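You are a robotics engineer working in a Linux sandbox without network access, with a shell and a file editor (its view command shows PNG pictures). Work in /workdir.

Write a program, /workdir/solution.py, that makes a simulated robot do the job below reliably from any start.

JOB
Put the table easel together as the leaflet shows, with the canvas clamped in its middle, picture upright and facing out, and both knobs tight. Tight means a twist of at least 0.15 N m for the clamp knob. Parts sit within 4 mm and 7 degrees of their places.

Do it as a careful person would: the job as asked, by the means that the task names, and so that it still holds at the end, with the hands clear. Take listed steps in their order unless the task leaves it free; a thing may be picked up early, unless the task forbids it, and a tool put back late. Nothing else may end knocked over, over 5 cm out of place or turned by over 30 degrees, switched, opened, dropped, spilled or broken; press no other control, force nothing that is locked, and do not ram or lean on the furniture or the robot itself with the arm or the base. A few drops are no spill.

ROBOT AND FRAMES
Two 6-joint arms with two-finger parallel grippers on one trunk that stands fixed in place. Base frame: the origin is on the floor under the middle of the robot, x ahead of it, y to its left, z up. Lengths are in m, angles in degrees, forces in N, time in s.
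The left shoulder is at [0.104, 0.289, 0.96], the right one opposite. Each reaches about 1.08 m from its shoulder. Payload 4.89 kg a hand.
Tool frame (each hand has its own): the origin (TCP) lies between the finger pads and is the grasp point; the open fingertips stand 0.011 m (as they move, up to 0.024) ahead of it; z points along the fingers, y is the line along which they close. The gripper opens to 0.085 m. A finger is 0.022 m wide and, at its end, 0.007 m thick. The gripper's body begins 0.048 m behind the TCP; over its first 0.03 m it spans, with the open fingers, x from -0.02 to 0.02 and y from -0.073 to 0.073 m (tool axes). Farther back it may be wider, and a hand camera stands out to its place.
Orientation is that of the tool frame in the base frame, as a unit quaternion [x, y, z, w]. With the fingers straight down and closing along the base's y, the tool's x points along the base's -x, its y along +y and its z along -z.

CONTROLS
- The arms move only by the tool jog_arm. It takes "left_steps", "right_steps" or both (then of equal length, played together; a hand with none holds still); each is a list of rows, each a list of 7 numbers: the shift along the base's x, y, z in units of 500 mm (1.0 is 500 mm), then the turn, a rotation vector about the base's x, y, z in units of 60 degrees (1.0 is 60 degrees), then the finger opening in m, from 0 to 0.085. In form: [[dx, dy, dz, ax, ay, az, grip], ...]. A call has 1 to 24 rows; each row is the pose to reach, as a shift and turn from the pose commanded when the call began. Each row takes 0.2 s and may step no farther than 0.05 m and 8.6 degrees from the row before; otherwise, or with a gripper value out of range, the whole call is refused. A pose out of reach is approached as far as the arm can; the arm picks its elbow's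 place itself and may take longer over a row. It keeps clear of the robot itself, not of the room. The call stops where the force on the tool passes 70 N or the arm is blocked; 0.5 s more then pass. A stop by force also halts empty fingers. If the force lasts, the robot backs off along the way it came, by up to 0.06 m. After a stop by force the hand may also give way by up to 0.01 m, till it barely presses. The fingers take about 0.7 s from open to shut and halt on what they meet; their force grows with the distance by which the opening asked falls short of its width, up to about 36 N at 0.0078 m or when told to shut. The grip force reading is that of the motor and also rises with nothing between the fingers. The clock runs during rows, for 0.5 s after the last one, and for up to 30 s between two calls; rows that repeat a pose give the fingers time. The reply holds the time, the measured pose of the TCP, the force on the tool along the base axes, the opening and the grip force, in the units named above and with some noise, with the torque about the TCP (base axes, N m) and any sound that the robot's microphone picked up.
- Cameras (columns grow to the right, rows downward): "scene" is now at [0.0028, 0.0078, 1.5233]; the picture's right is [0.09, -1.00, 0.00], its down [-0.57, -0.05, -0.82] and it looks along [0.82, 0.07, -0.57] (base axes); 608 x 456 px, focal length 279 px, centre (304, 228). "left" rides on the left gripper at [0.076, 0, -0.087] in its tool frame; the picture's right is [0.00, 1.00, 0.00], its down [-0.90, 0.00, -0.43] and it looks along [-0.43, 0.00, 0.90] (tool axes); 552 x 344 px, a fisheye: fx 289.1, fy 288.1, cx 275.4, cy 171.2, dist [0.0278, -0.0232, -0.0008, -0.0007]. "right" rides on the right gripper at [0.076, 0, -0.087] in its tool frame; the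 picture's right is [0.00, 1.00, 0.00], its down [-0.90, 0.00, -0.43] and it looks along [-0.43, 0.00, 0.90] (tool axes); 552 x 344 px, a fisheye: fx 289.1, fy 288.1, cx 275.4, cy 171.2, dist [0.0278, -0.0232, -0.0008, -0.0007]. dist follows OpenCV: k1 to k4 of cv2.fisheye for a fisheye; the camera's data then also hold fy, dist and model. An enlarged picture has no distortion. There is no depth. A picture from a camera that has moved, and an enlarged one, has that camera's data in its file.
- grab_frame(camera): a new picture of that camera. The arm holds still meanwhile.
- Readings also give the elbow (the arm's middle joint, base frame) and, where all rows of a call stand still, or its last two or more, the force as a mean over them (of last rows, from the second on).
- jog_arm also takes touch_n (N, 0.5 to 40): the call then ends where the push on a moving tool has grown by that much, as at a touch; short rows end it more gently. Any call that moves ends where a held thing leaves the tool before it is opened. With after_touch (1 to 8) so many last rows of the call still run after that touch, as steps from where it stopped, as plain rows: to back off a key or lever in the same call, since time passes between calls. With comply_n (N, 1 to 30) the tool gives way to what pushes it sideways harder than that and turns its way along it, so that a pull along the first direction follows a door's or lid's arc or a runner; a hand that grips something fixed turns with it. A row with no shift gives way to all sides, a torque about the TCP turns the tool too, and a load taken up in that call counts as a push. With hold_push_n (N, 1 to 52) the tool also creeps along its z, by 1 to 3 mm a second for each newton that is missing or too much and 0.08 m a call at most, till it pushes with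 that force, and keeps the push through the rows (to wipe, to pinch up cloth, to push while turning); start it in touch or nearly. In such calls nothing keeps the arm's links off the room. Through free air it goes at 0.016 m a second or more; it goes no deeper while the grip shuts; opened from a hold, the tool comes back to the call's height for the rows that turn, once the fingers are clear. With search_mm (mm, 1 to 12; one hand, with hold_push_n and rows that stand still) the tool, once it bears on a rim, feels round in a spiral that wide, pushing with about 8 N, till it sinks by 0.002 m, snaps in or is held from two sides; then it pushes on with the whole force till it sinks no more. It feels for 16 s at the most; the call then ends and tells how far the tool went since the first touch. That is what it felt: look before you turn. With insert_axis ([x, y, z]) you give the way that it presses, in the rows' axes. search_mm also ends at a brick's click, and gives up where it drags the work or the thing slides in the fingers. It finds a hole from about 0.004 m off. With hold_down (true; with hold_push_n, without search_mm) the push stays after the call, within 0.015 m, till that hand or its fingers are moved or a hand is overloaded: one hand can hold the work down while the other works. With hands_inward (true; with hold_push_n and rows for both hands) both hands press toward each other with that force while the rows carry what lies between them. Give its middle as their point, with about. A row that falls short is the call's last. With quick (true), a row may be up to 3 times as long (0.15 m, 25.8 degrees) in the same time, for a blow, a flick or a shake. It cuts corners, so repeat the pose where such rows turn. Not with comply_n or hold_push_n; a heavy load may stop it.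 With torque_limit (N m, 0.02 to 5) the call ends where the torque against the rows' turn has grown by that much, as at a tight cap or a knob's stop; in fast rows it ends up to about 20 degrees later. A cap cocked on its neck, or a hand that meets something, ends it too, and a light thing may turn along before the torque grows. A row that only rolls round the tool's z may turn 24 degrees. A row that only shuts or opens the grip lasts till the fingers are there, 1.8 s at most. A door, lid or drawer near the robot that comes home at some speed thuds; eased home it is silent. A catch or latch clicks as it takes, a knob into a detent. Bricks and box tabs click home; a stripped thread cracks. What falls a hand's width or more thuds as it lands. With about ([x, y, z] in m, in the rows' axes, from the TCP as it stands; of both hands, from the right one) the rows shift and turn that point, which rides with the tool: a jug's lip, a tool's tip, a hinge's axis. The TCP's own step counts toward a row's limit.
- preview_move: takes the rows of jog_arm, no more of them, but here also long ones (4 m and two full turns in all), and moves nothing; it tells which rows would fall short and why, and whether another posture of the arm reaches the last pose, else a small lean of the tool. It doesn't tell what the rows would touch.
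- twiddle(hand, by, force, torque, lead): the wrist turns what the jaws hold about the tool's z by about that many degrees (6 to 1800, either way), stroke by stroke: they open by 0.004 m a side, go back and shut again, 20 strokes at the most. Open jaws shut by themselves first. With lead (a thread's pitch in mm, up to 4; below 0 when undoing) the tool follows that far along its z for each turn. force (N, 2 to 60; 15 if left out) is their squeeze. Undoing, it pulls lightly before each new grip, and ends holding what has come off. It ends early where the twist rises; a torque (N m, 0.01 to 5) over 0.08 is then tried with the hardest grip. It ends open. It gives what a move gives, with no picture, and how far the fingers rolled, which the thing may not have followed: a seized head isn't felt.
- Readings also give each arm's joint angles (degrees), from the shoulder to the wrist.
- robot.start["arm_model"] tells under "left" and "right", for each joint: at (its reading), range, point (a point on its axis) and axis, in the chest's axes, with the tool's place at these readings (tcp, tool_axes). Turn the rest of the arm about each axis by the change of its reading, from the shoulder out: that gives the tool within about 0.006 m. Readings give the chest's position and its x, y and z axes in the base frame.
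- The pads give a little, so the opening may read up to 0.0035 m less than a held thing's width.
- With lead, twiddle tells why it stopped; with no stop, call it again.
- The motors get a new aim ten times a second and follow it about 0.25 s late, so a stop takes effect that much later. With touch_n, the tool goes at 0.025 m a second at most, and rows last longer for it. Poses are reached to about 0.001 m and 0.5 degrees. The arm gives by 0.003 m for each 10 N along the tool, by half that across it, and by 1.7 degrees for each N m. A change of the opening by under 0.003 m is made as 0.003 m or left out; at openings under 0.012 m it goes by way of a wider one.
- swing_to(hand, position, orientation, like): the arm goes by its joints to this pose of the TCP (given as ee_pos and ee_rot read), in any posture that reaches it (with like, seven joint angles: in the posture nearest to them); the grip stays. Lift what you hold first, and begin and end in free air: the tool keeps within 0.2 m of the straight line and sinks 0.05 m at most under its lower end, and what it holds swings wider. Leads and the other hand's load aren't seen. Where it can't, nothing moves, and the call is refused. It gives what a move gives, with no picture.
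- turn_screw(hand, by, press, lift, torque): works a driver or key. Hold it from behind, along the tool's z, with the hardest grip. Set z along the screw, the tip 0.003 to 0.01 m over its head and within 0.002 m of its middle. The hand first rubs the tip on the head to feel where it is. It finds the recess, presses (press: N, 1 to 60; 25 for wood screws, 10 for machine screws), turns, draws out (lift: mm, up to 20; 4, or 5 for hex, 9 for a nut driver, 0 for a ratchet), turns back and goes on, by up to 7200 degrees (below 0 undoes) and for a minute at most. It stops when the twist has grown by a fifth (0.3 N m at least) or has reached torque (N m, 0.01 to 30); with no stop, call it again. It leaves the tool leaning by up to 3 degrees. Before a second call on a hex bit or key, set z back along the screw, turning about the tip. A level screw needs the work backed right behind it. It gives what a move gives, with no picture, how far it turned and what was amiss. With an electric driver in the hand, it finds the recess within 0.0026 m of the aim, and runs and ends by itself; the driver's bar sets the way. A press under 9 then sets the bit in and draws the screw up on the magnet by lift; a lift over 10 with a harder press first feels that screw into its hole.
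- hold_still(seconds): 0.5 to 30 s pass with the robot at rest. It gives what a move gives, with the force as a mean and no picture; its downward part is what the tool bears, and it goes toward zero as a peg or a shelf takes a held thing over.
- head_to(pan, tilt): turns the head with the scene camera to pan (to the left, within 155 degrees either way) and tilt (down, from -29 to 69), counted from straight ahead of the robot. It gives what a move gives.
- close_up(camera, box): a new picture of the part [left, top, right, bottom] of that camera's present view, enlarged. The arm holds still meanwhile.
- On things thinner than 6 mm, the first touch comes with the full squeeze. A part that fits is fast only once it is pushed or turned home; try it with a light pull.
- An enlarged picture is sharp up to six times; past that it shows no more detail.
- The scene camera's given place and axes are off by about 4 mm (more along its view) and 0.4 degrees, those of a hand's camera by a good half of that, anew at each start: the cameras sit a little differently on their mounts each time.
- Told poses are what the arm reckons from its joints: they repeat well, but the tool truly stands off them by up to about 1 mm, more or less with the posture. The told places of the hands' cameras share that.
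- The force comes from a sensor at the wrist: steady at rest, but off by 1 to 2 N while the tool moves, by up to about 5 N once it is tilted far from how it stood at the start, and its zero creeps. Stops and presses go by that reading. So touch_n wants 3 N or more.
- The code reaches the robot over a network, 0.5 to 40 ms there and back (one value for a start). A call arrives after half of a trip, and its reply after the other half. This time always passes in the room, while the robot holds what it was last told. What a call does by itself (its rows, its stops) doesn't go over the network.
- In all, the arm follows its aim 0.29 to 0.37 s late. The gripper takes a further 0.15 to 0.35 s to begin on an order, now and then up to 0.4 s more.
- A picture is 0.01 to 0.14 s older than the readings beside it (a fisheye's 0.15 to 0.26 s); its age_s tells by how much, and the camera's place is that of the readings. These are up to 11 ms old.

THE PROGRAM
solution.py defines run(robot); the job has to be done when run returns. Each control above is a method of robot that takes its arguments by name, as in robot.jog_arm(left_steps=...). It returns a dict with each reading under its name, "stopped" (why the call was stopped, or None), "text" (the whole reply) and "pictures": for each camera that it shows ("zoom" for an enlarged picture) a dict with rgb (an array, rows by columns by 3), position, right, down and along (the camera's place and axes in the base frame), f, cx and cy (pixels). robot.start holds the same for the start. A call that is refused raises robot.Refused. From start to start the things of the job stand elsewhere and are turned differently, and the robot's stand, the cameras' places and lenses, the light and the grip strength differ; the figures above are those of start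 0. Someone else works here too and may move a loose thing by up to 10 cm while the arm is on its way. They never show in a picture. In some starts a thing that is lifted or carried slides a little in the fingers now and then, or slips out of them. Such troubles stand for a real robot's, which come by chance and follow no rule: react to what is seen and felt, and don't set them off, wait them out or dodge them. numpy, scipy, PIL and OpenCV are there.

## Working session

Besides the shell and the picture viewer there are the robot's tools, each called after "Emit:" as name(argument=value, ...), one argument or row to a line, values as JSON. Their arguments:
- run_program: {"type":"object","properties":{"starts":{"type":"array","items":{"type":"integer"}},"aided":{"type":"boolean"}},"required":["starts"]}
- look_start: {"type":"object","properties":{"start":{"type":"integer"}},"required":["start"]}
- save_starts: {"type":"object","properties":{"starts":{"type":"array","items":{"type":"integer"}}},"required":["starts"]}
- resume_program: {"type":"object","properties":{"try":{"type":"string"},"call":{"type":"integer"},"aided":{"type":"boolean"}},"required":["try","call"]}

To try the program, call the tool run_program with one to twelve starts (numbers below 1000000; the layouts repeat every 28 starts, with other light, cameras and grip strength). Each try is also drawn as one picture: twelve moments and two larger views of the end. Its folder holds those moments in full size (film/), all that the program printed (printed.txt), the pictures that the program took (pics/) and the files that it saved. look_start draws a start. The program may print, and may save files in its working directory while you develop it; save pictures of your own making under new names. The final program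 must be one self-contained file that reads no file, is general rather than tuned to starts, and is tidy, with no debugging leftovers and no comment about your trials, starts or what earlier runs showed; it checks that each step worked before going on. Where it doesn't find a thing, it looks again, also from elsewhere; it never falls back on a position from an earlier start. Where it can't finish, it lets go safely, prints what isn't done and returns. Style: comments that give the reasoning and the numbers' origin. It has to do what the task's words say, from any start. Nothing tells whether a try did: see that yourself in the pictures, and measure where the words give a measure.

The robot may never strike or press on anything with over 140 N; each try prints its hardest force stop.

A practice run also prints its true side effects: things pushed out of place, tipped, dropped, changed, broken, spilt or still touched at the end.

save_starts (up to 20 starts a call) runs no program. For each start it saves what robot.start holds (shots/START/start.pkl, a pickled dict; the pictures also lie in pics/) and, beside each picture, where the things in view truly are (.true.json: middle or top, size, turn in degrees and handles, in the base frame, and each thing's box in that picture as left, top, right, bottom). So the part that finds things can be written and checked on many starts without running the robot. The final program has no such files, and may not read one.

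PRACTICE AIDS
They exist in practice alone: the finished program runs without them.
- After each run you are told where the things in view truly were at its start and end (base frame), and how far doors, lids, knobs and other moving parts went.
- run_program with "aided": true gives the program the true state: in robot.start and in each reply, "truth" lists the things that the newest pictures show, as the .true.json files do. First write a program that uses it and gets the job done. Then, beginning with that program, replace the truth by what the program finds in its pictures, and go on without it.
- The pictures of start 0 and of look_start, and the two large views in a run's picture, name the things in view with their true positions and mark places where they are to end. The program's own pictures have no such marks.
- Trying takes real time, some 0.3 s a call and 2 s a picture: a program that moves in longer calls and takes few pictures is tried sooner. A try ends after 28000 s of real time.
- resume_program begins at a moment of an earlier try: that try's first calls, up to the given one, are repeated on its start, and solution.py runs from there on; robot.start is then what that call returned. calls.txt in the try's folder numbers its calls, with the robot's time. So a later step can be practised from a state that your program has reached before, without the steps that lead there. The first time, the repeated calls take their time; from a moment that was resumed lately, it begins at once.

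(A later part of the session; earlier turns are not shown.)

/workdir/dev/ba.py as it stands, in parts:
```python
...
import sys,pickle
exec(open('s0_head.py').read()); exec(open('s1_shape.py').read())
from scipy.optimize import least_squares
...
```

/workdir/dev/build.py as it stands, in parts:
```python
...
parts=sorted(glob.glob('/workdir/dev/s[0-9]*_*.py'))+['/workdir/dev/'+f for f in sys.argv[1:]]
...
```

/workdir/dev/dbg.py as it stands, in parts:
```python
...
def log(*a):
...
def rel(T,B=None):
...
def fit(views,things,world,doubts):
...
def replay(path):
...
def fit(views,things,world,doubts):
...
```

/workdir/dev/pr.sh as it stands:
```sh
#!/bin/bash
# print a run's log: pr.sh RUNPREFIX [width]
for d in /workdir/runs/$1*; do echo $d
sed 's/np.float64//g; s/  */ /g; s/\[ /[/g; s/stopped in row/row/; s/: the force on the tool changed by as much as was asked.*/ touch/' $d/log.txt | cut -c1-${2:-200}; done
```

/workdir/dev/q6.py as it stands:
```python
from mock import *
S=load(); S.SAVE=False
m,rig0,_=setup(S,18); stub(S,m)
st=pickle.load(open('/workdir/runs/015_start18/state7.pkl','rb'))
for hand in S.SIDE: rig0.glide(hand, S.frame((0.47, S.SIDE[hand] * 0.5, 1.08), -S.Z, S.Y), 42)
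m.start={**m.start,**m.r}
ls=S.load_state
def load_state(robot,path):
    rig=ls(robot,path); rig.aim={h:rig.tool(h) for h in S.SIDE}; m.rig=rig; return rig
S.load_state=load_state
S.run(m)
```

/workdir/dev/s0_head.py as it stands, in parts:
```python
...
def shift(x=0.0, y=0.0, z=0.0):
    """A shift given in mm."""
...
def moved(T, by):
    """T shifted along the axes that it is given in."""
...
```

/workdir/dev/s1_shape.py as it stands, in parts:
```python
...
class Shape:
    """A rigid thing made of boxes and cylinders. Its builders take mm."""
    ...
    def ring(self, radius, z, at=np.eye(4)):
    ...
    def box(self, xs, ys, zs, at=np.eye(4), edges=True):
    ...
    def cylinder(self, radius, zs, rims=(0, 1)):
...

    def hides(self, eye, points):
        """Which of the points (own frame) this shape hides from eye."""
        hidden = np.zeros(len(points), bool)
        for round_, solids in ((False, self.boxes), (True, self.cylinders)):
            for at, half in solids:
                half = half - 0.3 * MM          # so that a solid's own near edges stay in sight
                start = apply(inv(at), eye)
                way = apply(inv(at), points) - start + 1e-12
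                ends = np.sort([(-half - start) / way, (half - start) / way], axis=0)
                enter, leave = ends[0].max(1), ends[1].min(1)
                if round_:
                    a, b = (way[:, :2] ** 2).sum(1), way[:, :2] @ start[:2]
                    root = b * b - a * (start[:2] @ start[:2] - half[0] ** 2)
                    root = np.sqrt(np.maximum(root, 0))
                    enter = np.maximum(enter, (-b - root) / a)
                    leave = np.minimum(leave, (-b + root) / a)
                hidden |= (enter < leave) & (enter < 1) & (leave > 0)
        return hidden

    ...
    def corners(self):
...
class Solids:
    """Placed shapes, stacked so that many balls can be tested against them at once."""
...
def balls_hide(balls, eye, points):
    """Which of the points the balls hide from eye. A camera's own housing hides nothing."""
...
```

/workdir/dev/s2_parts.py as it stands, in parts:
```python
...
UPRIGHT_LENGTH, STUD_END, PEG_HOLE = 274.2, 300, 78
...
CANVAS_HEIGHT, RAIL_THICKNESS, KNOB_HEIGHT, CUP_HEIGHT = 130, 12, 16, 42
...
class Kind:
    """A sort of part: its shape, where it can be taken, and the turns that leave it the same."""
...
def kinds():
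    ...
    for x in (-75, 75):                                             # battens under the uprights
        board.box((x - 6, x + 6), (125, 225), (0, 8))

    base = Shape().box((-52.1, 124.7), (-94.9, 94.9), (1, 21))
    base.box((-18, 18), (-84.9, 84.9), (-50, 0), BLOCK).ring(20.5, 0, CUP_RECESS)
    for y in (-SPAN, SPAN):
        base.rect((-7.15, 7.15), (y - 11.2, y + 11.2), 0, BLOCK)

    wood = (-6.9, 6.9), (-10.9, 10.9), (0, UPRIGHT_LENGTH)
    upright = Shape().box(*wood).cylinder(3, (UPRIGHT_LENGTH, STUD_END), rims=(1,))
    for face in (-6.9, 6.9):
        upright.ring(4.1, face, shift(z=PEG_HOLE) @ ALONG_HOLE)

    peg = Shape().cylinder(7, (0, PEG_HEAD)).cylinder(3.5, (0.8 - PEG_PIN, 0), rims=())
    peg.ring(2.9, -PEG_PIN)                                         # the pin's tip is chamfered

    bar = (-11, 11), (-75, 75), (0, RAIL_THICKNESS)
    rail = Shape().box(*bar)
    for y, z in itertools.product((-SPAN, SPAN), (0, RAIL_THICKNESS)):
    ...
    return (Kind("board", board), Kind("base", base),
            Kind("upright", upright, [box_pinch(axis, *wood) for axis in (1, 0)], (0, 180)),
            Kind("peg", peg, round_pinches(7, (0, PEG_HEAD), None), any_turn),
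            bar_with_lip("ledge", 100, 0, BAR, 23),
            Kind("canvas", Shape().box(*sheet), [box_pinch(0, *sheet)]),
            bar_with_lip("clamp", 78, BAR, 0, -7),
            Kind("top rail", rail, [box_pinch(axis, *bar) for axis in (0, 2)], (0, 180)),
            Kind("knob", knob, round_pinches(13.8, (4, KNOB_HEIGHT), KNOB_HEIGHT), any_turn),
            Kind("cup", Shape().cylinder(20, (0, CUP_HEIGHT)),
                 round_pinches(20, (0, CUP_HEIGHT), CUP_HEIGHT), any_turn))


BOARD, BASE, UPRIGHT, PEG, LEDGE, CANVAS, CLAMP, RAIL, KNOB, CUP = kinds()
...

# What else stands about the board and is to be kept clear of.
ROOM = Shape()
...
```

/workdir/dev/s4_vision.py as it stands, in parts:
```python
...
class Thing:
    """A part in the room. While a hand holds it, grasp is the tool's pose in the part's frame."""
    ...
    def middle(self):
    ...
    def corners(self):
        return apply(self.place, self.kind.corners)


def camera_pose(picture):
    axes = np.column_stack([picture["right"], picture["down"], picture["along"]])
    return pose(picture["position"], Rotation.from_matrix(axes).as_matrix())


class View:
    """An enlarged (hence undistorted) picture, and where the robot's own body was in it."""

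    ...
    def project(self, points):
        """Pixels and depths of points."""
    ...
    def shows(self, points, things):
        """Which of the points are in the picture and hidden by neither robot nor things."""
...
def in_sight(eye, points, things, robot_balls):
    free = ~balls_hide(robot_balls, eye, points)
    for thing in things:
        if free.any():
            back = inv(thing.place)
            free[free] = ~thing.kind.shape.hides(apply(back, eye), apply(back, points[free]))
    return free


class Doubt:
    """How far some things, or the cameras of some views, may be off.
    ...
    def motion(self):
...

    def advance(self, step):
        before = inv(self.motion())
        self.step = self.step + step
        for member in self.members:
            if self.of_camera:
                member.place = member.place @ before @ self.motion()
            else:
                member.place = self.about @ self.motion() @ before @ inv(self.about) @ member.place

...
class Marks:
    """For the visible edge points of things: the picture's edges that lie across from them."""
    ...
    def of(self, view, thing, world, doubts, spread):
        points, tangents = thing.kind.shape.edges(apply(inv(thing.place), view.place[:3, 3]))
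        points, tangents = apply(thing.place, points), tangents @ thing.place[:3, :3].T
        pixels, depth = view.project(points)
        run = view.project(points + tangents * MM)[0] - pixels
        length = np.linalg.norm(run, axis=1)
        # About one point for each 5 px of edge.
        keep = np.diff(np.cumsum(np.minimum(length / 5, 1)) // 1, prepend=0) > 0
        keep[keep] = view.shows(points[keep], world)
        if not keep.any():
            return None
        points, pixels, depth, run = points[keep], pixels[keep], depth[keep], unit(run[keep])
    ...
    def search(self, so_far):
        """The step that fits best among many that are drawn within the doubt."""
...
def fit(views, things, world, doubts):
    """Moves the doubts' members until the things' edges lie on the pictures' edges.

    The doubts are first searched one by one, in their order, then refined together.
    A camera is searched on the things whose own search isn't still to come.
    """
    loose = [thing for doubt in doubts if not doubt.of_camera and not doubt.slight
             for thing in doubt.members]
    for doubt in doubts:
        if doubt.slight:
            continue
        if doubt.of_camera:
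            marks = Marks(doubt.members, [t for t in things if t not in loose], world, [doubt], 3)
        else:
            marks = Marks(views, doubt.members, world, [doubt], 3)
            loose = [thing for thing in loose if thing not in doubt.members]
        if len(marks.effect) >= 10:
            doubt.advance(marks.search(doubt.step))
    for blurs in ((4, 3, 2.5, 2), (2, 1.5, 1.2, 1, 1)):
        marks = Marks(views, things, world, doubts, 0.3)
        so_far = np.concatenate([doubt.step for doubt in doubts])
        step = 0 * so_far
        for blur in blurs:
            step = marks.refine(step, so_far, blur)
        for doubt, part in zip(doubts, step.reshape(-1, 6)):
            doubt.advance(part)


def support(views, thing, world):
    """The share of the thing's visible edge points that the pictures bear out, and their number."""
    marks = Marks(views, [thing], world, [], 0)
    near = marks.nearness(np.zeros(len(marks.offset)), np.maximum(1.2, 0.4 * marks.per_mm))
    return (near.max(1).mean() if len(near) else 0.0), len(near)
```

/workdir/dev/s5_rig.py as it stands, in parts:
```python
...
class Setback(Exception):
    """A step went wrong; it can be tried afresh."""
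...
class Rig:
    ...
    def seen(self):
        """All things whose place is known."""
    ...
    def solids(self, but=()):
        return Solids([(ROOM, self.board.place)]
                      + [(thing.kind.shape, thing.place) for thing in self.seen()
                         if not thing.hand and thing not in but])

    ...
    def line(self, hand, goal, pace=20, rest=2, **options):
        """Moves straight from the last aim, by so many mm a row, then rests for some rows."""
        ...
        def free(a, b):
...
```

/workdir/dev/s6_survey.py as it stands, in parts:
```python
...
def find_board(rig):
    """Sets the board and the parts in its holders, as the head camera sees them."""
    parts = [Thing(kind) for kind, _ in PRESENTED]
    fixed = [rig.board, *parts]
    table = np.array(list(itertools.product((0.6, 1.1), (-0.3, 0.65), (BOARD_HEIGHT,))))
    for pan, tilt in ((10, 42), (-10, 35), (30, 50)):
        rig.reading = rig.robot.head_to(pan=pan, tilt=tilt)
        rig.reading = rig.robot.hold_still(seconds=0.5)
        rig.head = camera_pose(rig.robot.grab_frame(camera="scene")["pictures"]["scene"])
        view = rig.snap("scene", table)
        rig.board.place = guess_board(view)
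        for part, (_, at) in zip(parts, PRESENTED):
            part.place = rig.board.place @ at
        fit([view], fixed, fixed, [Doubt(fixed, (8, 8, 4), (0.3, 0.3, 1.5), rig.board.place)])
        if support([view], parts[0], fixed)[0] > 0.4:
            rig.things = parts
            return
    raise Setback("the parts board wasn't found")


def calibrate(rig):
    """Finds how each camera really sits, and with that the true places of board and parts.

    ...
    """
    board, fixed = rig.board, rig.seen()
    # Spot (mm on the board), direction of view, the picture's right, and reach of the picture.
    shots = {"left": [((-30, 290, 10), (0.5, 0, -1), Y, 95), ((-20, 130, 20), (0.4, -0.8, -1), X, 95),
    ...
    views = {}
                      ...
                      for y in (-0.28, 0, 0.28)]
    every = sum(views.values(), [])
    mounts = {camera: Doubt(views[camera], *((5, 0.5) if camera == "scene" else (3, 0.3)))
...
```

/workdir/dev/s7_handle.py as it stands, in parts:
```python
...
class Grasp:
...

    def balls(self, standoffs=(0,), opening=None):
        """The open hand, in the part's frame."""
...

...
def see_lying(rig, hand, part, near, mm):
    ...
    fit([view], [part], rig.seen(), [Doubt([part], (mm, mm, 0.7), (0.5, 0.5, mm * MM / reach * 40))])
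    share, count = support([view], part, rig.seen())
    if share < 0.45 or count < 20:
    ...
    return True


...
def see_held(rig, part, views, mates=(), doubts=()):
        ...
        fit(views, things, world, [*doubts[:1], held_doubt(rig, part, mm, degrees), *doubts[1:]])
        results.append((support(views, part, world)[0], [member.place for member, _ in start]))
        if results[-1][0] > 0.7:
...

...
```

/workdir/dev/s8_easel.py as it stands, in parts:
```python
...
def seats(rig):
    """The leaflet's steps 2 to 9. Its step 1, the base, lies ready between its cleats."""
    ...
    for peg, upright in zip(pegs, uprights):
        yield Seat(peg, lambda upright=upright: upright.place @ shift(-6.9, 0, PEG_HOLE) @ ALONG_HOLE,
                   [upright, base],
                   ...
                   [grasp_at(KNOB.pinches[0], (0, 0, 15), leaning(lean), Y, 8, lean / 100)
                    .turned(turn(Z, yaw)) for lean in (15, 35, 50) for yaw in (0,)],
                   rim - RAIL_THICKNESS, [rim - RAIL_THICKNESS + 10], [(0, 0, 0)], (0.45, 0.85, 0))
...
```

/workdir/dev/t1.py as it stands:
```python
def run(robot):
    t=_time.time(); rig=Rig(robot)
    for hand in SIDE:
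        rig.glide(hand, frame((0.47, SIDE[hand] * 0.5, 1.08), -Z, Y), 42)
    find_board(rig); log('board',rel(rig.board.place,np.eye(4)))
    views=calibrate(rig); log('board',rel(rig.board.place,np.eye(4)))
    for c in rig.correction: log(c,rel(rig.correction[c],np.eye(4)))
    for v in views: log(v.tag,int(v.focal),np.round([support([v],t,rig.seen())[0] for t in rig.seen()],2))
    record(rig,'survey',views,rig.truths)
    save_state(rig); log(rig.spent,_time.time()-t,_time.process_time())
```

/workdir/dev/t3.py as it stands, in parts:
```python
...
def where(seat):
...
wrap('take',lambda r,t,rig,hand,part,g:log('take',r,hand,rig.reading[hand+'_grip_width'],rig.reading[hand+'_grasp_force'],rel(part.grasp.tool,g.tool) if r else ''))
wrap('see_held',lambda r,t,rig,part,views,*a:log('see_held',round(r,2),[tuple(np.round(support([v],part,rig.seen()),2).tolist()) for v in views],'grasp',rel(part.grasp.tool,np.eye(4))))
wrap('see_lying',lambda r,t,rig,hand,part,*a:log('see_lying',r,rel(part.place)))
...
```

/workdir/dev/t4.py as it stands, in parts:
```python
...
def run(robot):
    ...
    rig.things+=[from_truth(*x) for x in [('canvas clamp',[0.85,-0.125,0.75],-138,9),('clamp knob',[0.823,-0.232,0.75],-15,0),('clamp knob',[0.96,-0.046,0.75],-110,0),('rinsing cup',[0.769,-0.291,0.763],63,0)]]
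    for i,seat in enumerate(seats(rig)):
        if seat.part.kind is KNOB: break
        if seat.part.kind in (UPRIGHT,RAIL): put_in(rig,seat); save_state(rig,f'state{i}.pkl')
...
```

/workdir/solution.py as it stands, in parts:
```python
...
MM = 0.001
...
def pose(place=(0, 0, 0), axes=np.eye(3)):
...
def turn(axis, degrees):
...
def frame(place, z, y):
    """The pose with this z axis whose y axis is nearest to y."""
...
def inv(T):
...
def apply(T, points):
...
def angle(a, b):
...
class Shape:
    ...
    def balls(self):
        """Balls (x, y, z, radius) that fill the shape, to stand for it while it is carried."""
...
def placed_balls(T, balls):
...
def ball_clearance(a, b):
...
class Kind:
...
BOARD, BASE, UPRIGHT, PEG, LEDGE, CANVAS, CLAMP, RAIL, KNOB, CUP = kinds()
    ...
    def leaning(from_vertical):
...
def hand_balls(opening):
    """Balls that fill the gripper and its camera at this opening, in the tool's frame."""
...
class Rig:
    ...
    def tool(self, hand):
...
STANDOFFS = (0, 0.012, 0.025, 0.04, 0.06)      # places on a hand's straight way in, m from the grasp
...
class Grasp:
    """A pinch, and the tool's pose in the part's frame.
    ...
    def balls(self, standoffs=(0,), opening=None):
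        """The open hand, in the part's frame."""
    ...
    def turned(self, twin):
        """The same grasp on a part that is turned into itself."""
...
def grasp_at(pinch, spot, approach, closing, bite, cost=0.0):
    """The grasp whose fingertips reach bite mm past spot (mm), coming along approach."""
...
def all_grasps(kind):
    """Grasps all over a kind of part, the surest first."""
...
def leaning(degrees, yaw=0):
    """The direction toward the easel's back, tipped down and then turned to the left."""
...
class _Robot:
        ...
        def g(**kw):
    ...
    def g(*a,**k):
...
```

```bash
cd /workdir/dev; cat > q7.py <<'E'
import sys; sys.path.insert(0,'/workdir')
from solution import *
import solution as S
def room(one,other): return min(ball_clearance(a.balls(),b.balls([s]))-4*s**2 for s in STANDOFFS for a,b in((one,other),(other,one)))
for play in (14,9):
  S.PLAY=play*MM
  G=[Grasp(g.pinch,g.tool,g.cost) for g in all_grasps(KNOB) if g.pinch is KNOB.pinches[0] and g.tool[2,2]<-0.5 and placed_balls(g.tool,hand_balls(0.0276))[:,2:].__matmul__([1,-1]).min()>1.5*MM]
  for lean,z,bite in itertools.product((0,8,15),(13,15),(5,8)):
    best=[]
    for yaw in (60,75,90,105,120):
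        w=grasp_at(KNOB.pinches[0],(0,0,z),leaning(lean),Y,bite).turned(turn(Z,yaw))
        best+=[(room(g,w)/MM,yaw,round(g.cost,2),(g.tool[:3,3]*1000).round(1).tolist(),g.tool[:3,2].round(2).tolist()) for g in G]
    print(play,lean,z,bite,len(G),max(best))
E
python3 q7.py
```

```text
14 0 13 5 8 (np.float64(7.6209119622985035), 90, np.float64(1.32), [-0.0, 0.0, 29.8], [0.0, 0.0, -1.0])
14 0 13 8 8 (np.float64(6.934269778849897), 90, np.float64(1.32), [-0.0, 0.0, 29.8], [0.0, 0.0, -1.0])
14 0 15 5 8 (np.float64(7.6232845160920295), 90, np.float64(1.32), [-0.0, 0.0, 29.8], [0.0, 0.0, -1.0])
14 0 15 8 8 (np.float64(6.345842939646538), 90, np.float64(1.32), [-0.0, 0.0, 29.8], [0.0, 0.0, -1.0])
14 8 13 5 8 (np.float64(7.182547821813542), 90, np.float64(1.32), [-0.0, 0.0, 29.8], [0.0, 0.0, -1.0])
14 8 13 8 8 (np.float64(6.017877191426382), 90, np.float64(1.32), [-0.0, 0.0, 29.8], [0.0, 0.0, -1.0])
14 8 15 5 8 (np.float64(7.064266924076069), 90, np.float64(1.32), [-0.0, 0.0, 29.8], [0.0, 0.0, -1.0])
14 8 15 8 8 (np.float64(6.00080385661119), 90, np.float64(1.32), [-0.0, 0.0, 29.8], [0.0, 0.0, -1.0])
14 15 13 5 8 (np.float64(2.535033998969389), 90, np.float64(1.32), [-0.0, 0.0, 29.8], [0.0, 0.0, -1.0])
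14 15 13 8 8 (np.float64(1.7906920688436356), 90, np.float64(1.32), [-0.0, 0.0, 29.8], [0.0, 0.0, -1.0])
14 15 15 5 8 (np.float64(1.241503208636037), 90, np.float64(1.32), [-0.0, 0.0, 29.8], [0.0, 0.0, -1.0])
14 15 15 8 8 (np.float64(0.3967201306094986), 90, np.float64(1.32), [-0.0, 0.0, 29.8], [0.0, 0.0, -1.0])
9 0 13 5 8 (np.float64(5.179832519864012), 90, np.float64(1.32), [-0.0, 0.0, 29.8], [0.0, 0.0, -1.0])
9 0 13 8 8 (np.float64(5.243460641804165), 90, np.float64(1.32), [-0.0, 0.0, 29.8], [0.0, 0.0, -1.0])
9 0 15 5 8 (np.float64(5.059288300412883), 90, np.float64(0.9), [-0.0, 0.0, 25.8], [0.0, 0.0, -1.0])
9 0 15 8 8 (np.float64(5.132488180800174), 90, np.float64(1.32), [-0.0, 0.0, 29.8], [0.0, 0.0, -1.0])
9 8 13 5 8 (np.float64(5.064432483373836), 90, np.float64(1.32), [-0.0, 0.0, 29.8], [0.0, 0.0, -1.0])
9 8 13 8 8 (np.float64(4.458434874029739), 90, np.float64(1.32), [-0.0, 0.0, 29.8], [0.0, 0.0, -1.0])
9 8 15 5 8 (np.float64(5.059333592763578), 90, np.float64(1.32), [-0.0, 0.0, 29.8], [0.0, 0.0, -1.0])
9 8 15 8 8 (np.float64(4.521014622719356), 90, np.float64(1.32), [-0.0, 0.0, 29.8], [0.0, 0.0, -1.0])
9 15 13 5 8 (np.float64(2.1857514787526866), 90, np.float64(1.32), [-0.0, 0.0, 29.8], [0.0, 0.0, -1.0])
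9 15 13 8 8 (np.float64(1.154156814662445), 90, np.float64(1.32), [-0.0, 0.0, 29.8], [0.0, 0.0, -1.0])
9 15 15 5 8 (np.float64(0.9118575168123588), 90, np.float64(1.32), [-0.0, 0.0, 29.8], [0.0, 0.0, -1.0])
9 15 15 8 8 (np.float64(-0.23713571088926008), 90, np.float64(1.32), [-0.0, 0.0, 29.8], [0.0, 0.0, -1.0])
```

```bash
cd /workdir/dev; python3 - <<'E'
def sub(f,a,b,n=1):
    s=open(f).read(); assert a in s,(f,a); open(f,'w').write(s.replace(a,b,n))
sub('s8_easel.py','for lean in (15, 35, 50) for yaw','for lean in (8, 20, 35) for yaw')
sub('s2_parts.py','wood = (-6.9, 6.9), (-10.9, 10.9), (0, UPRIGHT_LENGTH)','wood = (-7, 7), (-11, 11), (0, UPRIGHT_LENGTH)')
sub('s2_parts.py','for face in (-6.9, 6.9):','for face in wood[0]:')
sub('s8_easel.py','shift(-6.9, 0, PEG_HOLE)','shift(-7, 0, PEG_HOLE)')
sub('t4.py','''    for i,seat in enumerate(seats(rig)):
''','''    def off(): return rel(rig.tool('left'),rig.aim['left'])
    if type(robot).__name__!='Mock':
      for k in range(5): rig.line('left',moved(rig.aim['left'],MM*Z),1); log('1mm',off())
      for k in range(3): rig.play('left',[rig.aim['left']]*2); log('0mm',off())
      for k in range(4): rig.line('left',moved(rig.aim['left'],0.3*MM*Z),1); log('.3mm',off())
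      for k in range(4): rig.line('left',moved(rig.aim['left'],10*MM*Z),3); log('10mm',off())
      for k in range(4): rig.line('left',moved(rig.aim['left'],-10*MM*Z),3,touch_n=5); log('10mm touch',off())
      for k in range(4): rig.line('left',moved(rig.aim['left'],3*MM*Z),0.7,touch_n=5); log('3mm touch',off())
    for i,seat in enumerate(seats(rig)):
''')
E
python3 build.py dbg.py t3.py t4.py; python3 q6.py 2>&1 | grep -v -e slide -e carry -e see_held -e joint| cut -c1-200 | sed -n 20,34p
```

```text
[175s c108] saved state7.pkl
[175s c108] range 0 [-65, -50, -45, -40, -35, -30, -25, -20, -15, -10, -5, 0, 5, 10, 15, 20, 25]
[175s c108] range 180 [-65, 10, 15, 20]
[175s c108] range 0 [-70, -65, -60, -55, -50, -45, -40, -35, -30, -25, -20, -15, -10, -5, 0, 5, 10, 15, 20, 25]
[175s c108] range 180 [-70, -65, -60, -55, -50, -45, -40, 0, 5, 10, 15, 20]
[175s c108] range 0 [-60, -55, -50, -45, -40, -35, -30, -25, -20, -15, -10, -5, 0, 5, 10]
[175s c108] range 180 [-60, -55, -50, -45, -40, -35, -30, 0, 5, 10]
[175s c108] == usable knob {'left': [0.97, 1.51], 'right': [0.08]} 0.0s
[175s c108] pick ('right', 0.028, '[-0.   -0.   29.82] r[-142.8  -109.58   -0.  ]', array([0., 0., 1.]), 'skew', 0, 'passes', 1) 1.6s
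[185s c112] see_lying True [ -61.98 -333.39   -0.49] r[-0.03  0.09 75.01]
[190s c115] take True right 0.027600000000000003 0.0 [-0. -0.  0.] r[ 0. -0.  0.]
[211s c124] take True left 0.027600000000000003 0.1 [-0. -0. -0.] r[ 0. -0. -0.]
[214s c126] handed to left [-105.7  -275.01   85.64] r[  -8.43   47.9  -160.39]
[229s c132] saved over8.pkl
[231s c134] rest F[0. 0. 0.] T[0.0, 0.0, 0.0] w0.027600000000000003
```

Emit:
resume_program(
  try="006_start18",
  call=25,
)

```text
start 18: the program crashed; ended at 104 s after 32 calls; force stops 0; side effects: none; picture: runs/016_start18/film.png
truly, at the start (base frame, m): easel upright middle [0.885, 0.306, 0.757], turned -90.0 degrees; ledge peg middle [0.765, 0.151, 0.768], turned -90.0 degrees; easel upright middle [0.885, 0.246, 0.757], turned -90.0 degrees; ledge peg middle [0.765, 0.051, 0.768], turned -90.0 degrees; easel ledge middle [0.855, 0.377, 0.753], turned 0.0 degrees; painted canvas middle [0.995, -0.179, 0.807], turned -90.0 degrees; canvas clamp middle [0.85, -0.125, 0.75], turned -138.0 degrees; easel top rail middle [0.855, 0.466, 0.748], turned 0.0 degrees; rinsing cup middle [0.769, -0.291, 0.763], turned 63.0 degrees; clamp knob middle [0.96, -0.046, 0.75], turned -110.0 degrees; clamp knob middle [0.823, -0.232, 0.75], turned -15.0 degrees; manikin hand middle [0.855, -0.384, 0.764], turned -90.0 degrees; manikin waist middle [0.773, -0.479, 0.751], turned -90.0 degrees; manikin forearm middle [0.855, -0.449, 0.77], turned -90.0 degrees
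truly, at the end (base frame, m): easel upright middle [0.885, 0.306, 0.757], turned -90.0 degrees; ledge peg middle [0.765, 0.151, 0.768], turned -90.0 degrees; easel upright middle [0.884, 0.244, 0.757], turned -90.0 degrees; ledge peg middle [0.765, 0.051, 0.768], turned -90.0 degrees; easel ledge middle [0.855, 0.377, 0.753], turned 0.0 degrees; painted canvas middle [0.995, -0.179, 0.807], turned -90.0 degrees; canvas clamp middle [0.85, -0.125, 0.75], turned -138.0 degrees; easel top rail middle [0.855, 0.466, 0.748], turned 0.0 degrees; rinsing cup middle [0.769, -0.291, 0.763], turned 63.0 degrees; clamp knob middle [0.96, -0.046, 0.75], turned -110.0 degrees; clamp knob middle [0.823, -0.232, 0.75], turned -15.0 degrees; easel base middle [0.922, 0.101, 0.776], turned -90.0 degrees; easel parts board middle [0.885, 0.101, 0.75], turned -90.0 degrees; easel leaflet middle [1.158, 0.298, 0.863], turned -91.0 degrees; manikin waist middle [0.773, -0.479, 0.751], turned -90.0 degrees
Traceback (most recent call last):
  File "solution.py", line 1701, in run
    if seat.part.kind in (UPRIGHT,RAIL): put_in(rig,seat); save_state(rig,f'state{i}.pkl')
                                         ~~~~~~^^^^^^^^^^
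  File "solution.py", line 1487, in put_in
    line_up(rig, seat)
    ~~~~~~~^^^^^^^^^^^
  File "solution.py", line 1434, in line_up
    rig.travel(hand, above)
    ~~~~~~~~~~^^^^^^^^^^^^^
  File "solution.py", line 820, in travel
    if self.play(hand, poses):
       ~~~~~~~~~^^^^^^^^^^^^^
  File "solution.py", line 1671, in play
    r=_play(self,hand,poses,**o)
  File "solution.py", line 772, in play
    self.note(hand, self.robot.jog_arm(**{hand + "_steps": steps}, **options))
    ~~~~~~~~~^^^^^^^^^^^^^^^^^^^^^^^^^^^^^^^^^^^^^^^^^^^^^^^^^^^^^^^^^^^^^^^^^
  File "solution.py", line 787, in note
    raise Lost(thing)
<run_path>.Lost: <<run_path>.Thing object at 0x7febf7d725d0>
```

```bash
cd /workdir/dev; ./pr.sh 016 220 | head -25;  ./pr.sh 016 260 | sed -n '/usable knob/,$p' | head -70
```

```text
/workdir/runs/016_start18
[51s c26] 1mm [0. 0.3 0.2] r[0. 0. 0.]
[52s c27] 1mm [0. 0.2 0.3] r[0. 0. 0.]
[53s c28] 1mm [0.1 0.3 0.1] r[0. 0. 0.]
[54s c29] 1mm [-0.1 0.1 0. ] r[0. 0. 0.]
[56s c30] 1mm [-0.3 0.2 0.1] r[0. 0. 0.]
[57s c31] 0mm [-0.3 0.2 0.1] r[0. 0. 0.]
[58s c32] 0mm [-0.3 0.2 0.2] r[0. 0. 0.]
[59s c33] 0mm [-0.3 0.2 0.1] r[0. 0. 0.]
[60s c34] .3mm [-0.3 0.2 0.4] r[0. 0. 0.]
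[61s c35] .3mm [-0. 0.3 -0.2] r[0. 0. 0.]
[62s c36] .3mm [0. 0.3 0.2] r[0. 0. 0.]
[64s c37] .3mm [0. 0.3 0.5] r[0. 0. 0.]
[65s c38] 10mm [-0.3 0.1 -0.5] r[0. 0. 0.]
[67s c39] 10mm [-0.3 0.3 0.2] r[0. 0. 0.]
[69s c40] 10mm [-0.1 0.3 0.7] r[0. 0. 0.]
[71s c41] 10mm [-0.3 -0. 0.1] r[0. 0. 0.]
[73s c42] 10mm touch [-0.1 0.1 -0.2] r[0. 0. 0.]
[75s c43] 10mm touch [0. 0. 0.2] r[0. 0. 0.]
[76s c44] 10mm touch [-0.4 0.3 -0.5] r[0. 0. 0.]
[78s c45] 10mm touch [-0.3 0. 0.3] r[0. 0. 0.]
[80s c46] 3mm touch [-0.6 -0.1 0. ] r[0. 0. 0.]
[82s c47] 3mm touch [-0.4 0.1 0. ] r[0. 0. 0.]
[84s c48] 3mm touch [-0.7 -0. 0.3] r[0. 0. 0.]
[86s c49] 3mm touch [-0.7 0.2 0.4] r[0. 0. 0.]
```

```bash
cd /workdir/dev; cat > ed.py <<'E'
def sub(f,a,b,n=1):
    s=open(f).read(); assert a in s,(f,a); open(f,'w').write(s.replace(a,b,n))
def cut(f,a,b,new):
    s=open(f).read(); i=s.index(a); j=s.index(b,i) if b else len(s); open(f,'w').write(s[:i]+new+s[j:])
E
python3 - <<'E'
from ed import *
cut('s1_shape.py','    def hides(self','    def balls(self','''    def entry(self, starts, ends):
        """At what share of the way from start to end each ray meets the shape; 1 if it doesn't."""
        share = np.ones(len(ends))
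        for round_, solids in ((False, self.boxes), (True, self.cylinders)):
            for at, half in solids:
                half = half - 0.3 * MM          # so that a solid's own near edges stay in sight
                start = apply(inv(at), starts)
                way = apply(inv(at), ends) - start + 1e-12
                low, high = (-half - start) / way, (half - start) / way
                enter, leave = np.minimum(low, high).max(1), np.maximum(low, high).min(1)
                if round_:
                    a, b = (way[:, :2] ** 2).sum(1), (way[:, :2] * start[..., :2]).sum(1)
                    root = b * b - a * ((start[..., :2] ** 2).sum(-1) - half[0] ** 2)
                    root = np.sqrt(np.maximum(root, 0))
                    enter = np.maximum(enter, (-b - root) / a)
                    leave = np.minimum(leave, (-b + root) / a)
                share = np.where((enter < leave) & (leave > 0), np.minimum(share, enter), share)
        return share

''')
sub('s4_vision.py','''            back = inv(thing.place)
            free[free] = ~thing.kind.shape.hides(apply(back, eye), apply(back, points[free]))
''','''            free[free] = thing.entry(eye, points[free]) == 1
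''')
sub('s4_vision.py','''        return apply(self.place, self.kind.corners)
''','''        return apply(self.place, self.kind.corners)

    def entry(self, starts, ends):
        back = inv(self.place)
        return self.kind.shape.entry(apply(back, starts), apply(back, ends))

    def edges(self, eye):
        points, tangents = self.kind.shape.edges(apply(inv(self.place), eye))
        return apply(self.place, points), tangents @ self.place[:3, :3].T
''')
sub('s4_vision.py','''        points, tangents = thing.kind.shape.edges(apply(inv(thing.place), view.place[:3, 3]))
        points, tangents = apply(thing.place, points), tangents @ thing.place[:3, :3].T
''','''        points, tangents = thing.edges(view.place[:3, 3])
''')
sub('s4_vision.py','''            doubt.advance(marks.search(doubt.step))
    for blurs in''','''            doubt.advance(marks.search(doubt.step))
    refine(views, things, world, doubts)


def refine(views, things, world, doubts):
    for blurs in''')
sub('s4_vision.py','''    def advance(self, step):''','''    def narrow(self, mm, degrees):
        """Takes on a smaller size, so that the next fit hands the motion on to other doubts."""
        sigma = np.r_[np.ones(3) * mm * MM, np.ones(3) * np.radians(degrees)]
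        self.step, self.sigma = self.step * self.sigma / sigma, sigma

    def advance(self, step):''')
cut('s6_survey.py','    every = sum(',None,'''    return settle_cameras(rig, sum(views.values(), []))


def settle_cameras(rig, views):
    """Fits each view alone, then shares its offset out between the board and its camera."""
    fixed = rig.seen()
    alone = {}
    for view in views:
        start = view.place
        for mm in (6, 12):
            view.place, doubt = start, Doubt([view], mm, 0.4)
            fit([view], fixed, fixed, [doubt])
            if support([view], fixed, fixed)[0] > 0.6:
                doubt.narrow(0.5, 0.04)
                alone[view] = doubt
                break
    by_camera = {camera: [view for view in alone if view.camera == camera] for camera in rig.lenses}
    if min(map(len, by_camera.values())) < 2:
        raise Setback("the pictures don't agree with the board")
    mounts = {camera: Doubt(own, *((5, 0.5) if camera == "scene" else (3, 0.3)))
              for camera, own in by_camera.items()}
    doubts = [Doubt(fixed, (8, 8, 6), (0.3, 0.3, 0.7), rig.board.place), *mounts.values(),
              *alone.values()]
    for _ in range(2):
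        refine(list(alone), fixed, fixed, doubts)
    for camera, doubt in mounts.items():
        rig.correction[camera] = rig.correction[camera] @ doubt.motion()
    return list(alone)


''')
sub('s6_survey.py','    board, fixed = rig.board, rig.seen()\n','    board = rig.board\n')
sub('s6_survey.py','support([view], parts[0], fixed)','support([view], parts[:1], fixed)')
sub('s4_vision.py','''def support(views, thing, world):
    """The share of the thing's visible edge points that the pictures bear out, and their number."""
    marks = Marks(views, [thing], world, [], 0)''','''def support(views, things, world):
    """The share of the things' visible edge points that the pictures bear out, and their number."""
    marks = Marks(views, things, world, [], 0)''')
sub('s7_handle.py','support([view], part, rig.seen())','support([view], [part], rig.seen())')
sub('s7_handle.py','support(views, part, world)','support(views, [part], world)')
sub('t3.py','support([v],part,','support([v],[part],')
sub('t4.py','support([v],part,','support([v],[part],')
sub('t1.py','support([v],t,','support([v],[t],')
sub('q5.py','support([v],part,','support([v],[part],')
sub('s2_parts.py','''            Kind("cup", Shape().cylinder(20, (0, CUP_HEIGHT)),''','''            Kind("cup", Shape().cylinder(20, (0, CUP_HEIGHT)).ring(18.7, CUP_HEIGHT),''')
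sub('s2_parts.py','''# What else stands about''','''# Where loose parts may lie, and how high they reach while it isn't known where.
AREA = (-186, 330), (-520, 450)
UNKNOWN = Shape().box(*AREA, (0, 45), edges=False)

# What else stands about''')
sub('s5_rig.py','''        return Solids([(ROOM, self.board.place)]
''','''        astray = any(thing.place is None for thing in self.things)
        return Solids([(shape, self.board.place) for shape in (ROOM, UNKNOWN)[:1 + astray]]
''')
E
cat > s6x_find.py <<'E'
# ---------------------------------------------------------------------------
# Finding a part that may lie anywhere on the table, on any side. Knobs and cup
# mirror their surroundings, so this too goes by edges and not by colour.
# ---------------------------------------------------------------------------

SIDES = Rotation.random(150, random_state=0).apply(Z)       # directions to see a part from
CELL = 3 * MM


@functools.lru_cache(maxsize=None)
def outlines(kind):
    """For each of the SIDES, 40 visible edge points, spread over the part, and their tangents."""
    size, result = np.ptp(kind.corners, axis=0), []
    for eye in kind.middle + 0.5 * SIDES:
        points, tangents = kind.shape.edges(eye)
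        shown = kind.shape.entry(eye, points) == 1
        points, tangents = points[shown], tangents[shown]
        features = np.hstack([points / np.sqrt(size * size.max()), 0.2 * np.abs(tangents)])
        apart, chosen = np.full(len(points), np.inf), [0]
        while len(chosen) < 40:
            apart = np.minimum(apart, ((features - features[chosen[-1]]) ** 2).sum(1))
            chosen.append(apart.argmax())
        result.append((points[chosen], tangents[chosen]))
    return np.array(result, np.float32)


class Clues:
    """The edges in a view that no known thing accounts for."""

    def __init__(self, view, world):
        self.view, eye = view, view.place[:3, 3]
        dx, dy = (cv2.Sobel(view.tones, cv2.CV_32F, *order, scale=0.25) for order in ((1, 0), (0, 1)))
        xx, yy, xy = (dx * dx).sum(2), (dy * dy).sum(2), (dx * dy).sum(2)
        across, change = 0.5 * np.arctan2(2 * xy, xx - yy), np.sqrt(xx + yy)
        # Less its own surroundings, the change no longer shows the soft edges of shadows.
        sharp = np.clip(100 * (change - cv2.blur(change, (7, 7))) / (view.grain + 0.04), 0, 3e4)
        edges = cv2.Canny(np.int16(sharp * np.cos(across)), np.int16(sharp * np.sin(across)),
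                          60, 150, L2gradient=True)
        for thing in world:
            points = thing.edges(eye)[0]
            for pixel in view.project(points[view.shows(points, world)])[0]:
                cv2.circle(edges, np.int32(pixel + 0.5), 2, 0, -1)
        self.edges = edges
        # For eight directions of edge: how many pixels it is to the nearest one.
        self.distance = np.array([
            cv2.distanceTransform(np.uint8((edges == 0) | (np.abs(np.cos(across - along)) > 0.42)),
                                  cv2.DIST_L2, 3) for along in np.arange(8) * np.pi / 8])
        # How deep the view is clear, for every fourth pixel.
        pixels = np.mgrid[:view.size[1]:4, :view.size[0]:4][::-1].transpose(1, 2, 0) + 2
        rays = np.dstack([(pixels - view.centre) / view.focal, np.ones(pixels.shape[:2])])
        rays = rays.reshape(-1, 3) @ view.place[:3, :3].T
        depth = 2 * np.min([thing.entry(eye, eye + 2 * rays) for thing in world], axis=0)
        depth[balls_hide(view.robot_balls, eye, eye + rays * depth[:, None])] = 0
        self.depth = depth.reshape(pixels.shape[:2])

    def pixels(self, local):
        """Columns and rows of points in the camera's frame, and whether they are in sight."""
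        depth = np.maximum(local[..., 2], 0.01)
        columns, rows = (np.int32(local[..., k] / depth * self.view.focal + self.view.centre[k] + 0.5)
                         for k in (0, 1))
        inside = (columns > 0) & (rows > 0) & (columns < self.view.size[0]) & (rows < self.view.size[1])
        columns, rows = columns * inside, rows * inside
        return columns, rows, inside & (depth < self.depth[rows // 4, columns // 4] + 0.008)

    def busyness(self, spots, radius):
        """How many edges there are round these spots, from 0 to 1; NaN where they are hidden."""
        local = apply(inv(self.view.place), spots)
        columns, rows, shown = self.pixels(local)
        if not shown.any():
            return np.full(len(spots), np.nan)
        width = 1 + int(2 * radius * self.view.focal / np.median(local[shown, 2]))
        density = cv2.blur(np.float32(self.edges > 0), (width, width)) * width / 3
        return np.where(shown, np.minimum(density[rows, columns], 1), np.nan)

    def match(self, kind, places, blur):
        """For each place: how many of the outline's points meet an edge, and how many show."""
        into = np.float32(inv(self.view.place) @ places)
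        toward = -((into[:, :3, 3] + into[:, :3, :3] @ kind.middle)[:, None] @ into[:, :3, :3])[:, 0]
        turned = outlines(kind)[(toward @ SIDES.T).argmax(1)] @ into[:, None, :3, :3].swapaxes(2, 3)
        local, run = turned[:, 0] + into[:, None, :3, 3], turned[:, 1]
        columns, rows, shown = self.pixels(local)
        run = run[..., :2] * local[..., 2:] - local[..., :2] * run[..., 2:]
        direction = np.int32(np.arctan2(run[..., 1], run[..., 0]) * 8 / np.pi + 8.5) % 8
        miss = self.distance[direction, rows, columns] * local[..., 2] / self.view.focal
        return (shown / (1 + (miss / blur) ** 2)).sum(1), shown.sum(1)


class Ground:
    """The heights of the table and of what is known to lie on it, in the board's frame."""

    def __init__(self, board, world):
        xs, ys = (np.arange(low * MM, high * MM, CELL) for low, high in AREA)
        self.board, self.corner = board, np.array([xs[0], ys[0]])
        self.spots = np.array(list(itertools.product(xs, ys, (0,))))
        tops, bottoms = (apply(board, self.spots + z * Z) for z in (0.07, -0.03))
        share = ROOM.entry(self.spots + 0.07 * Z, self.spots - 0.03 * Z)
        for thing in world:
            low, high = thing.corners().min(0) - CELL, thing.corners().max(0) + CELL
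            over = ((tops > low) & (tops < high))[:, :2].all(1)
            share[over] = np.minimum(share[over], thing.entry(tops[over], bottoms[over]))
        heights = np.float32(0.07 - 0.1 * np.maximum(share, 0)).reshape(len(xs), len(ys))
        self.heights = cv2.erode(heights, np.ones((2, 2), np.uint8))
        self.spots[:, 2] = self.heights.ravel()

    def lay(self, kind, spots, spins):
        """The places of parts that are so turned and let down with their middles over the spots."""
        axes = spins.as_matrix()
        points = kind.shape.points[::1 + len(kind.shape.points) // 80] - kind.middle
        points = np.float32(points) @ np.float32(axes).swapaxes(1, 2)
        cells = np.int32((points[..., :2] + (spots - self.corner)[:, None]) / CELL + 1)
        cells = np.clip(cells, 0, np.array(self.heights.shape) - 1)
        heights = (self.heights[cells[..., 0], cells[..., 1]] - points[..., 2]).max(1)
        places = np.tile(np.eye(4), (len(spots), 1, 1))
        places[:, :3, :3] = axes
        places[:, :3, 3] = np.column_stack([spots, heights]) - axes @ kind.middle
        return self.board @ places


def likely_places(kind, clues, ground, random):
    """Scatters the part where there are edges to account for, and improves the best throws."""
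    size = np.ptp(kind.corners, axis=0)
    spots = apply(ground.board, ground.spots + size.min() / 2 * Z)
    busy = np.array([clue.busyness(spots, 0.65 * np.median(size)) for clue in clues])
    odds = (np.nansum(busy, axis=0) / (np.isfinite(busy).sum(0) + 0.3)) ** 4 + 1e-9
    count = 8000 if kind.round else 32000
    spots = ground.spots[random.choice(len(spots), count, p=odds / odds.sum()), :2]
    # A part lies on a broad side sooner than on a narrow one, and mostly level.
    sides = Rotation.from_euler("xy", [(0, 90), (90, 0), (0, 0), (0, -90), (-90, 0), (180, 0)], True)
    odds = np.tile(size ** -2.0, 2)
    tilts = random.normal(size=(count, 3)) * random.choice((0, 0.1, 0.35), (count, 1))
    spins = (Rotation.from_rotvec(random.uniform(0, 2 * np.pi, (count, 1)) * Z)
             * Rotation.from_rotvec(tilts) * sides[random.choice(6, count, p=odds / odds.sum())])

    def scores(spots, spins, blur):
        result = []
        for first in range(0, len(spots), 4000):
            places = ground.lay(kind, spots[first:first + 4000], spins[first:first + 4000])
            met, shown = np.sum([clue.match(kind, places, blur) for clue in clues], axis=0)
            result.append((met - 0.2 * shown) / np.sqrt(shown + 40))
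        return np.concatenate(result)

    best = np.argsort(-scores(spots, spins, 4 * MM))
    for blur, kept in zip(np.geomspace(4 * MM, 0.8 * MM, 12), np.geomspace(300, 30, 12).astype(int)):
        tries = 3000 // kept
        parents = np.repeat(best[:kept], tries)
        steps = random.normal(size=(len(parents), 5)) * random.uniform(0, 2 * blur, (len(parents), 1))
        steps[::tries] = 0
        spots = spots[parents] + steps[:, :2]
        spins = spins[parents] * Rotation.from_rotvec(
            steps[:, 2:] * 2 / np.sqrt(size @ size - size ** 2))
        family = scores(spots, spins, blur).reshape(kept, tries)
        best = (family.argmax(1) + np.arange(kept) * tries)[np.argsort(-family.max(1))]
    return ground.lay(kind, spots[best], spins[best])


def flips(kind):
    """The half turns that leave a part's outline much the same but change the part."""
    axes = (X,) if len(kind.twins) > 1 else (X, Y, Z)
    return [pose(kind.middle) @ turn(axis, 180) @ pose(-kind.middle) for axis in axes]


def best_fit(views, part, world, places, mm):
    """Fits the part from each of these places and keeps the best. Returns its support."""
    reach, results = np.linalg.norm(np.ptp(part.kind.corners, axis=0)) / 2, []
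    for place in places:
        part.place = place
        fit(views, [part], world, [Doubt([part], mm, min(8, np.degrees(mm * MM / reach)))])
        share, count = support(views, [part], world)
        results.append((share * count / (count + 10), part.place))
    share, part.place = max(results, key=lambda result: result[0])
    return share


def find(rig, part, views):
    """Looks for the part in the views and sets its place. False if it isn't there."""
    part.place = None
    kind, world = part.kind, rig.seen()
    clues = [Clues(view, world) for view in views]
    places = []
    for place in likely_places(kind, clues, Ground(rig.board.place, world), rig.random):
        if all(np.abs(apply(place, kind.middle) - apply(other, kind.middle)).max() > 6 * MM
               or angle(place[:3, 2], other[:3, 2]) > 20 for other in places):
            places.append(place)
    best_fit(views, part, [*world, part], places[:3], 2)
    share = best_fit(views, part, [*world, part], [part.place @ flip for flip in (shift(), *flips(kind))], 2)
    met, shown = np.sum([clue.match(kind, part.place[None], MM) for clue in clues], axis=0)
    rig.last = share, met[0] / max(1, shown[0]), shown[0]
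    if share < 0.5 or met[0] < 0.35 * shown[0] + 3:
        part.place = None
    return part.place is not None


E
cat > q8.py <<'E'
import sys,glob,time; sys.path.insert(0,'/workdir')
import solution as S
from solution import *
from PIL import Image
S.SAVE=False; lg=S.log; S.log=lambda *a:None
NAMES={'canvas clamp':CLAMP,'clamp knob':KNOB,'rinsing cup':CUP}
def truth_of(truths):
    out=[]
    for tr in truths:
        for t in tr:
            if t['name'] in NAMES and not any(o['name']==t['name'] and np.linalg.norm(np.subtract(o['centre'],t['centre']))<0.01 for o in out): out.append(t)
    return out
for d in sys.argv[1:]:
    rig,views,truths=replay(glob.glob(f'/workdir/runs/{d}/r*_survey.pkl')[0]); rig.random=np.random.default_rng(0)
    rig.lenses=dict.fromkeys(('left','right','scene')); rig.correction={c:np.eye(4) for c in rig.lenses}
    if 'start11' in d and d<'015':
        t=time.process_time(); n=len(views); views=settle_cameras(rig,views); print('recal',n,len(views),rel(rig.board.place,np.eye(4)),[rel(c,np.eye(4)) for c in rig.correction.values()],time.process_time()-t)
    T=truth_of(truths); vs=[v for v in views if v.tag[:3] in('008','009','010','011')]
    for k in (CLAMP,CUP,KNOB,KNOB):
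        p=Thing(k); rig.things.append(p); t=time.process_time(); ok=find(rig,p,vs); msg=''
        if ok:
            tt=min((x for x in T if NAMES[x['name']] is k),key=lambda x:np.linalg.norm(x['centre']-p.middle()))
            msg=f"err {((p.middle()-tt['centre'])*1000).round(1)} tilt {angle(p.place[:3,2],Z):.0f} true {tt['tilt']} yaw {np.degrees(np.arctan2(p.place[1,0],p.place[0,0]))-90:.0f} true {tt['yaw']}"
        print(d,k.name,ok,np.round(rig.last,2),msg,f'{time.process_time()-t:.1f}s')
E
python3 build.py dbg.py t3.py t4.py; python3 q8.py 014_start{5,6,11,14} > /tmp/a.txt 2>&1 & python3 q8.py 014_start{15,24,25,27} > /tmp/b.txt 2>&1; wait; cat /tmp/a.txt /tmp/b.txt
```

```text
014_start5 clamp True [ 0.85  0.65 50.  ] err [0.8 0.4 0.2] tilt 2 true 5 yaw 79 true 79.0 11.5s
014_start5 cup True [  0.67   0.64 132.  ] err [-0.3  0.6 -0.3] tilt 1 true 0 yaw -175 true 58.0 8.5s
014_start5 knob True [  0.79   0.8  160.  ] err [0.3 0.5 0. ] tilt 1 true 0 yaw -40 true -15.0 7.7s
014_start5 knob True [ 0.73  0.74 80.  ] err [0.3 0.6 0.1] tilt 0 true 0 yaw -218 true 165.0 6.9s
014_start6 clamp True [ 0.86  0.72 79.  ] err [-0.8  0.1  0.2] tilt 26 true 26 yaw -93 true -93.0 11.6s
014_start6 cup True [  0.76   0.72 122.  ] err [-0.7  0.2  0.6] tilt 0 true 0 yaw -73 true 94.0 7.9s
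014_start6 knob True [  0.76   0.82 120.  ] err [-0.5  0.2  0.1] tilt 1 true 0 yaw -193 true 30.0 7.7s
014_start6 knob True [ 0.75  0.82 80.  ] err [-0.8  0.3  0.6] tilt 1 true 0 yaw 33 true -19.0 6.5s
recal 12 12 [786.18 100.57 741.7 ] r[-0.05 -0.06  0.04] ['[ 7.94 -3.36  1.7 ] r[0.02 0.39 0.04]', '[2.95 0.19 7.12] r[-0.23  0.08 -0.  ]', '[-1.44  3.14  3.15] r[-0.01 -0.4   0.17]'] 14.776329017000009
014_start11 clamp True [ 0.69  0.5  42.  ] err [ 2.8 -2.6 -3.3] tilt 7 true 6 yaw 81 true 81.0 11.3s
014_start11 cup True [ 0.68  0.66 81.  ] err [ 1.  -0.6  0.4] tilt 0 true 0 yaw -182 true -20.0 9.0s
014_start11 knob True [  0.8    0.79 160.  ] err [ 1.1 -0.3  0.2] tilt 1 true 0 yaw -115 true -36.0 8.3s
014_start11 knob True [ 0.7  0.6 92. ] err [ 0.5 -0.4  1.1] tilt 1 true 0 yaw -122 true -74.0 9.0s
014_start14 clamp True [  0.9    0.67 150.  ] err [ 0.9 -0.2  0.5] tilt 0 true 0 yaw -269 true 91.0 12.2s
014_start14 cup True [  0.77   0.69 117.  ] err [ 1.2  0.4 -0.8] tilt 91 true 90 yaw 0 true -84.0 8.3s
014_start14 knob True [ 0.73  0.66 80.  ] err [0.1 0.  0.4] tilt 2 true 0 yaw -138 true 27.0 8.4s
014_start14 knob True [ 0.73  0.64 80.  ] err [ 0.7 -0.1  0.1] tilt 2 true 0 yaw -18 true -45.0 8.8s
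014_start15 clamp True [  0.9    0.71 129.  ] err [-1.1 -0.2  0.7] tilt 10 true 9 yaw -266 true 94.0 11.6s
014_start15 cup True [ 0.68  0.62 86.  ] err [-1.5 -0.4  0.7] tilt 0 true 0 yaw -24 true 127.0 8.2s
014_start15 knob True [ 0.8   0.79 87.  ] err [-1.6 -0.8  0.8] tilt 4 true 0 yaw 78 true 142.0 8.0s
014_start15 knob True [ 0.64  0.68 40.  ] err [ 64.1 411.    3. ] tilt 106 true 90 yaw 87 true 50.0 7.6s
014_start24 clamp True [  0.9    0.72 131.  ] err [1.5 1.2 0.7] tilt 1 true 0 yaw -199 true 161.0 12.5s
014_start24 cup True [  0.72   0.69 160.  ] err [2.  1.3 0.5] tilt 1 true 0 yaw -111 true 116.0 7.0s
014_start24 knob True [ 0.77  0.72 80.  ] err [1.5 0.4 0.6] tilt 24 true 23 yaw -149 true 8.0 8.0s
014_start24 knob True [ 0.75  0.78 68.  ] err [1.9 1.1 1. ] tilt 2 true 0 yaw -223 true 133.0 7.6s
014_start25 clamp True [  0.85   0.7  130.  ] err [-1.2  1.   1.4] tilt 10 true 9 yaw -179 true -179.0 11.4s
014_start25 cup True [ 0.65  0.66 40.  ] err [-0.3  1.1 -1. ] tilt 21 true 22 yaw -264 true -35.0 7.6s
014_start25 knob True [  0.74   0.82 122.  ] err [-1.3  0.   0.7] tilt 0 true 0 yaw -108 true -12.0 8.2s
014_start25 knob True [  0.68   0.69 120.  ] err [-1.9  0.4  1.5] tilt 2 true 0 yaw -38 true -107.0 8.3s
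014_start27 clamp True [  0.92   0.74 119.  ] err [1.2 1.  1.2] tilt 10 true 9 yaw -165 true -165.0 12.7s
014_start27 cup True [ 0.65  0.64 40.  ] err [ 5.6 -1.   4.7] tilt 74 true 90 yaw -186 true 88.0 8.1s
014_start27 knob True [  0.8    0.83 142.  ] err [1.4 0.4 0.7] tilt 1 true 0 yaw 39 true -37.0 8.2s
014_start27 knob True [  0.7   0.8 101. ] err [ 1.2 -0.1  0.7] tilt 1 true 0 yaw 40 true -85.0 7.9s
```

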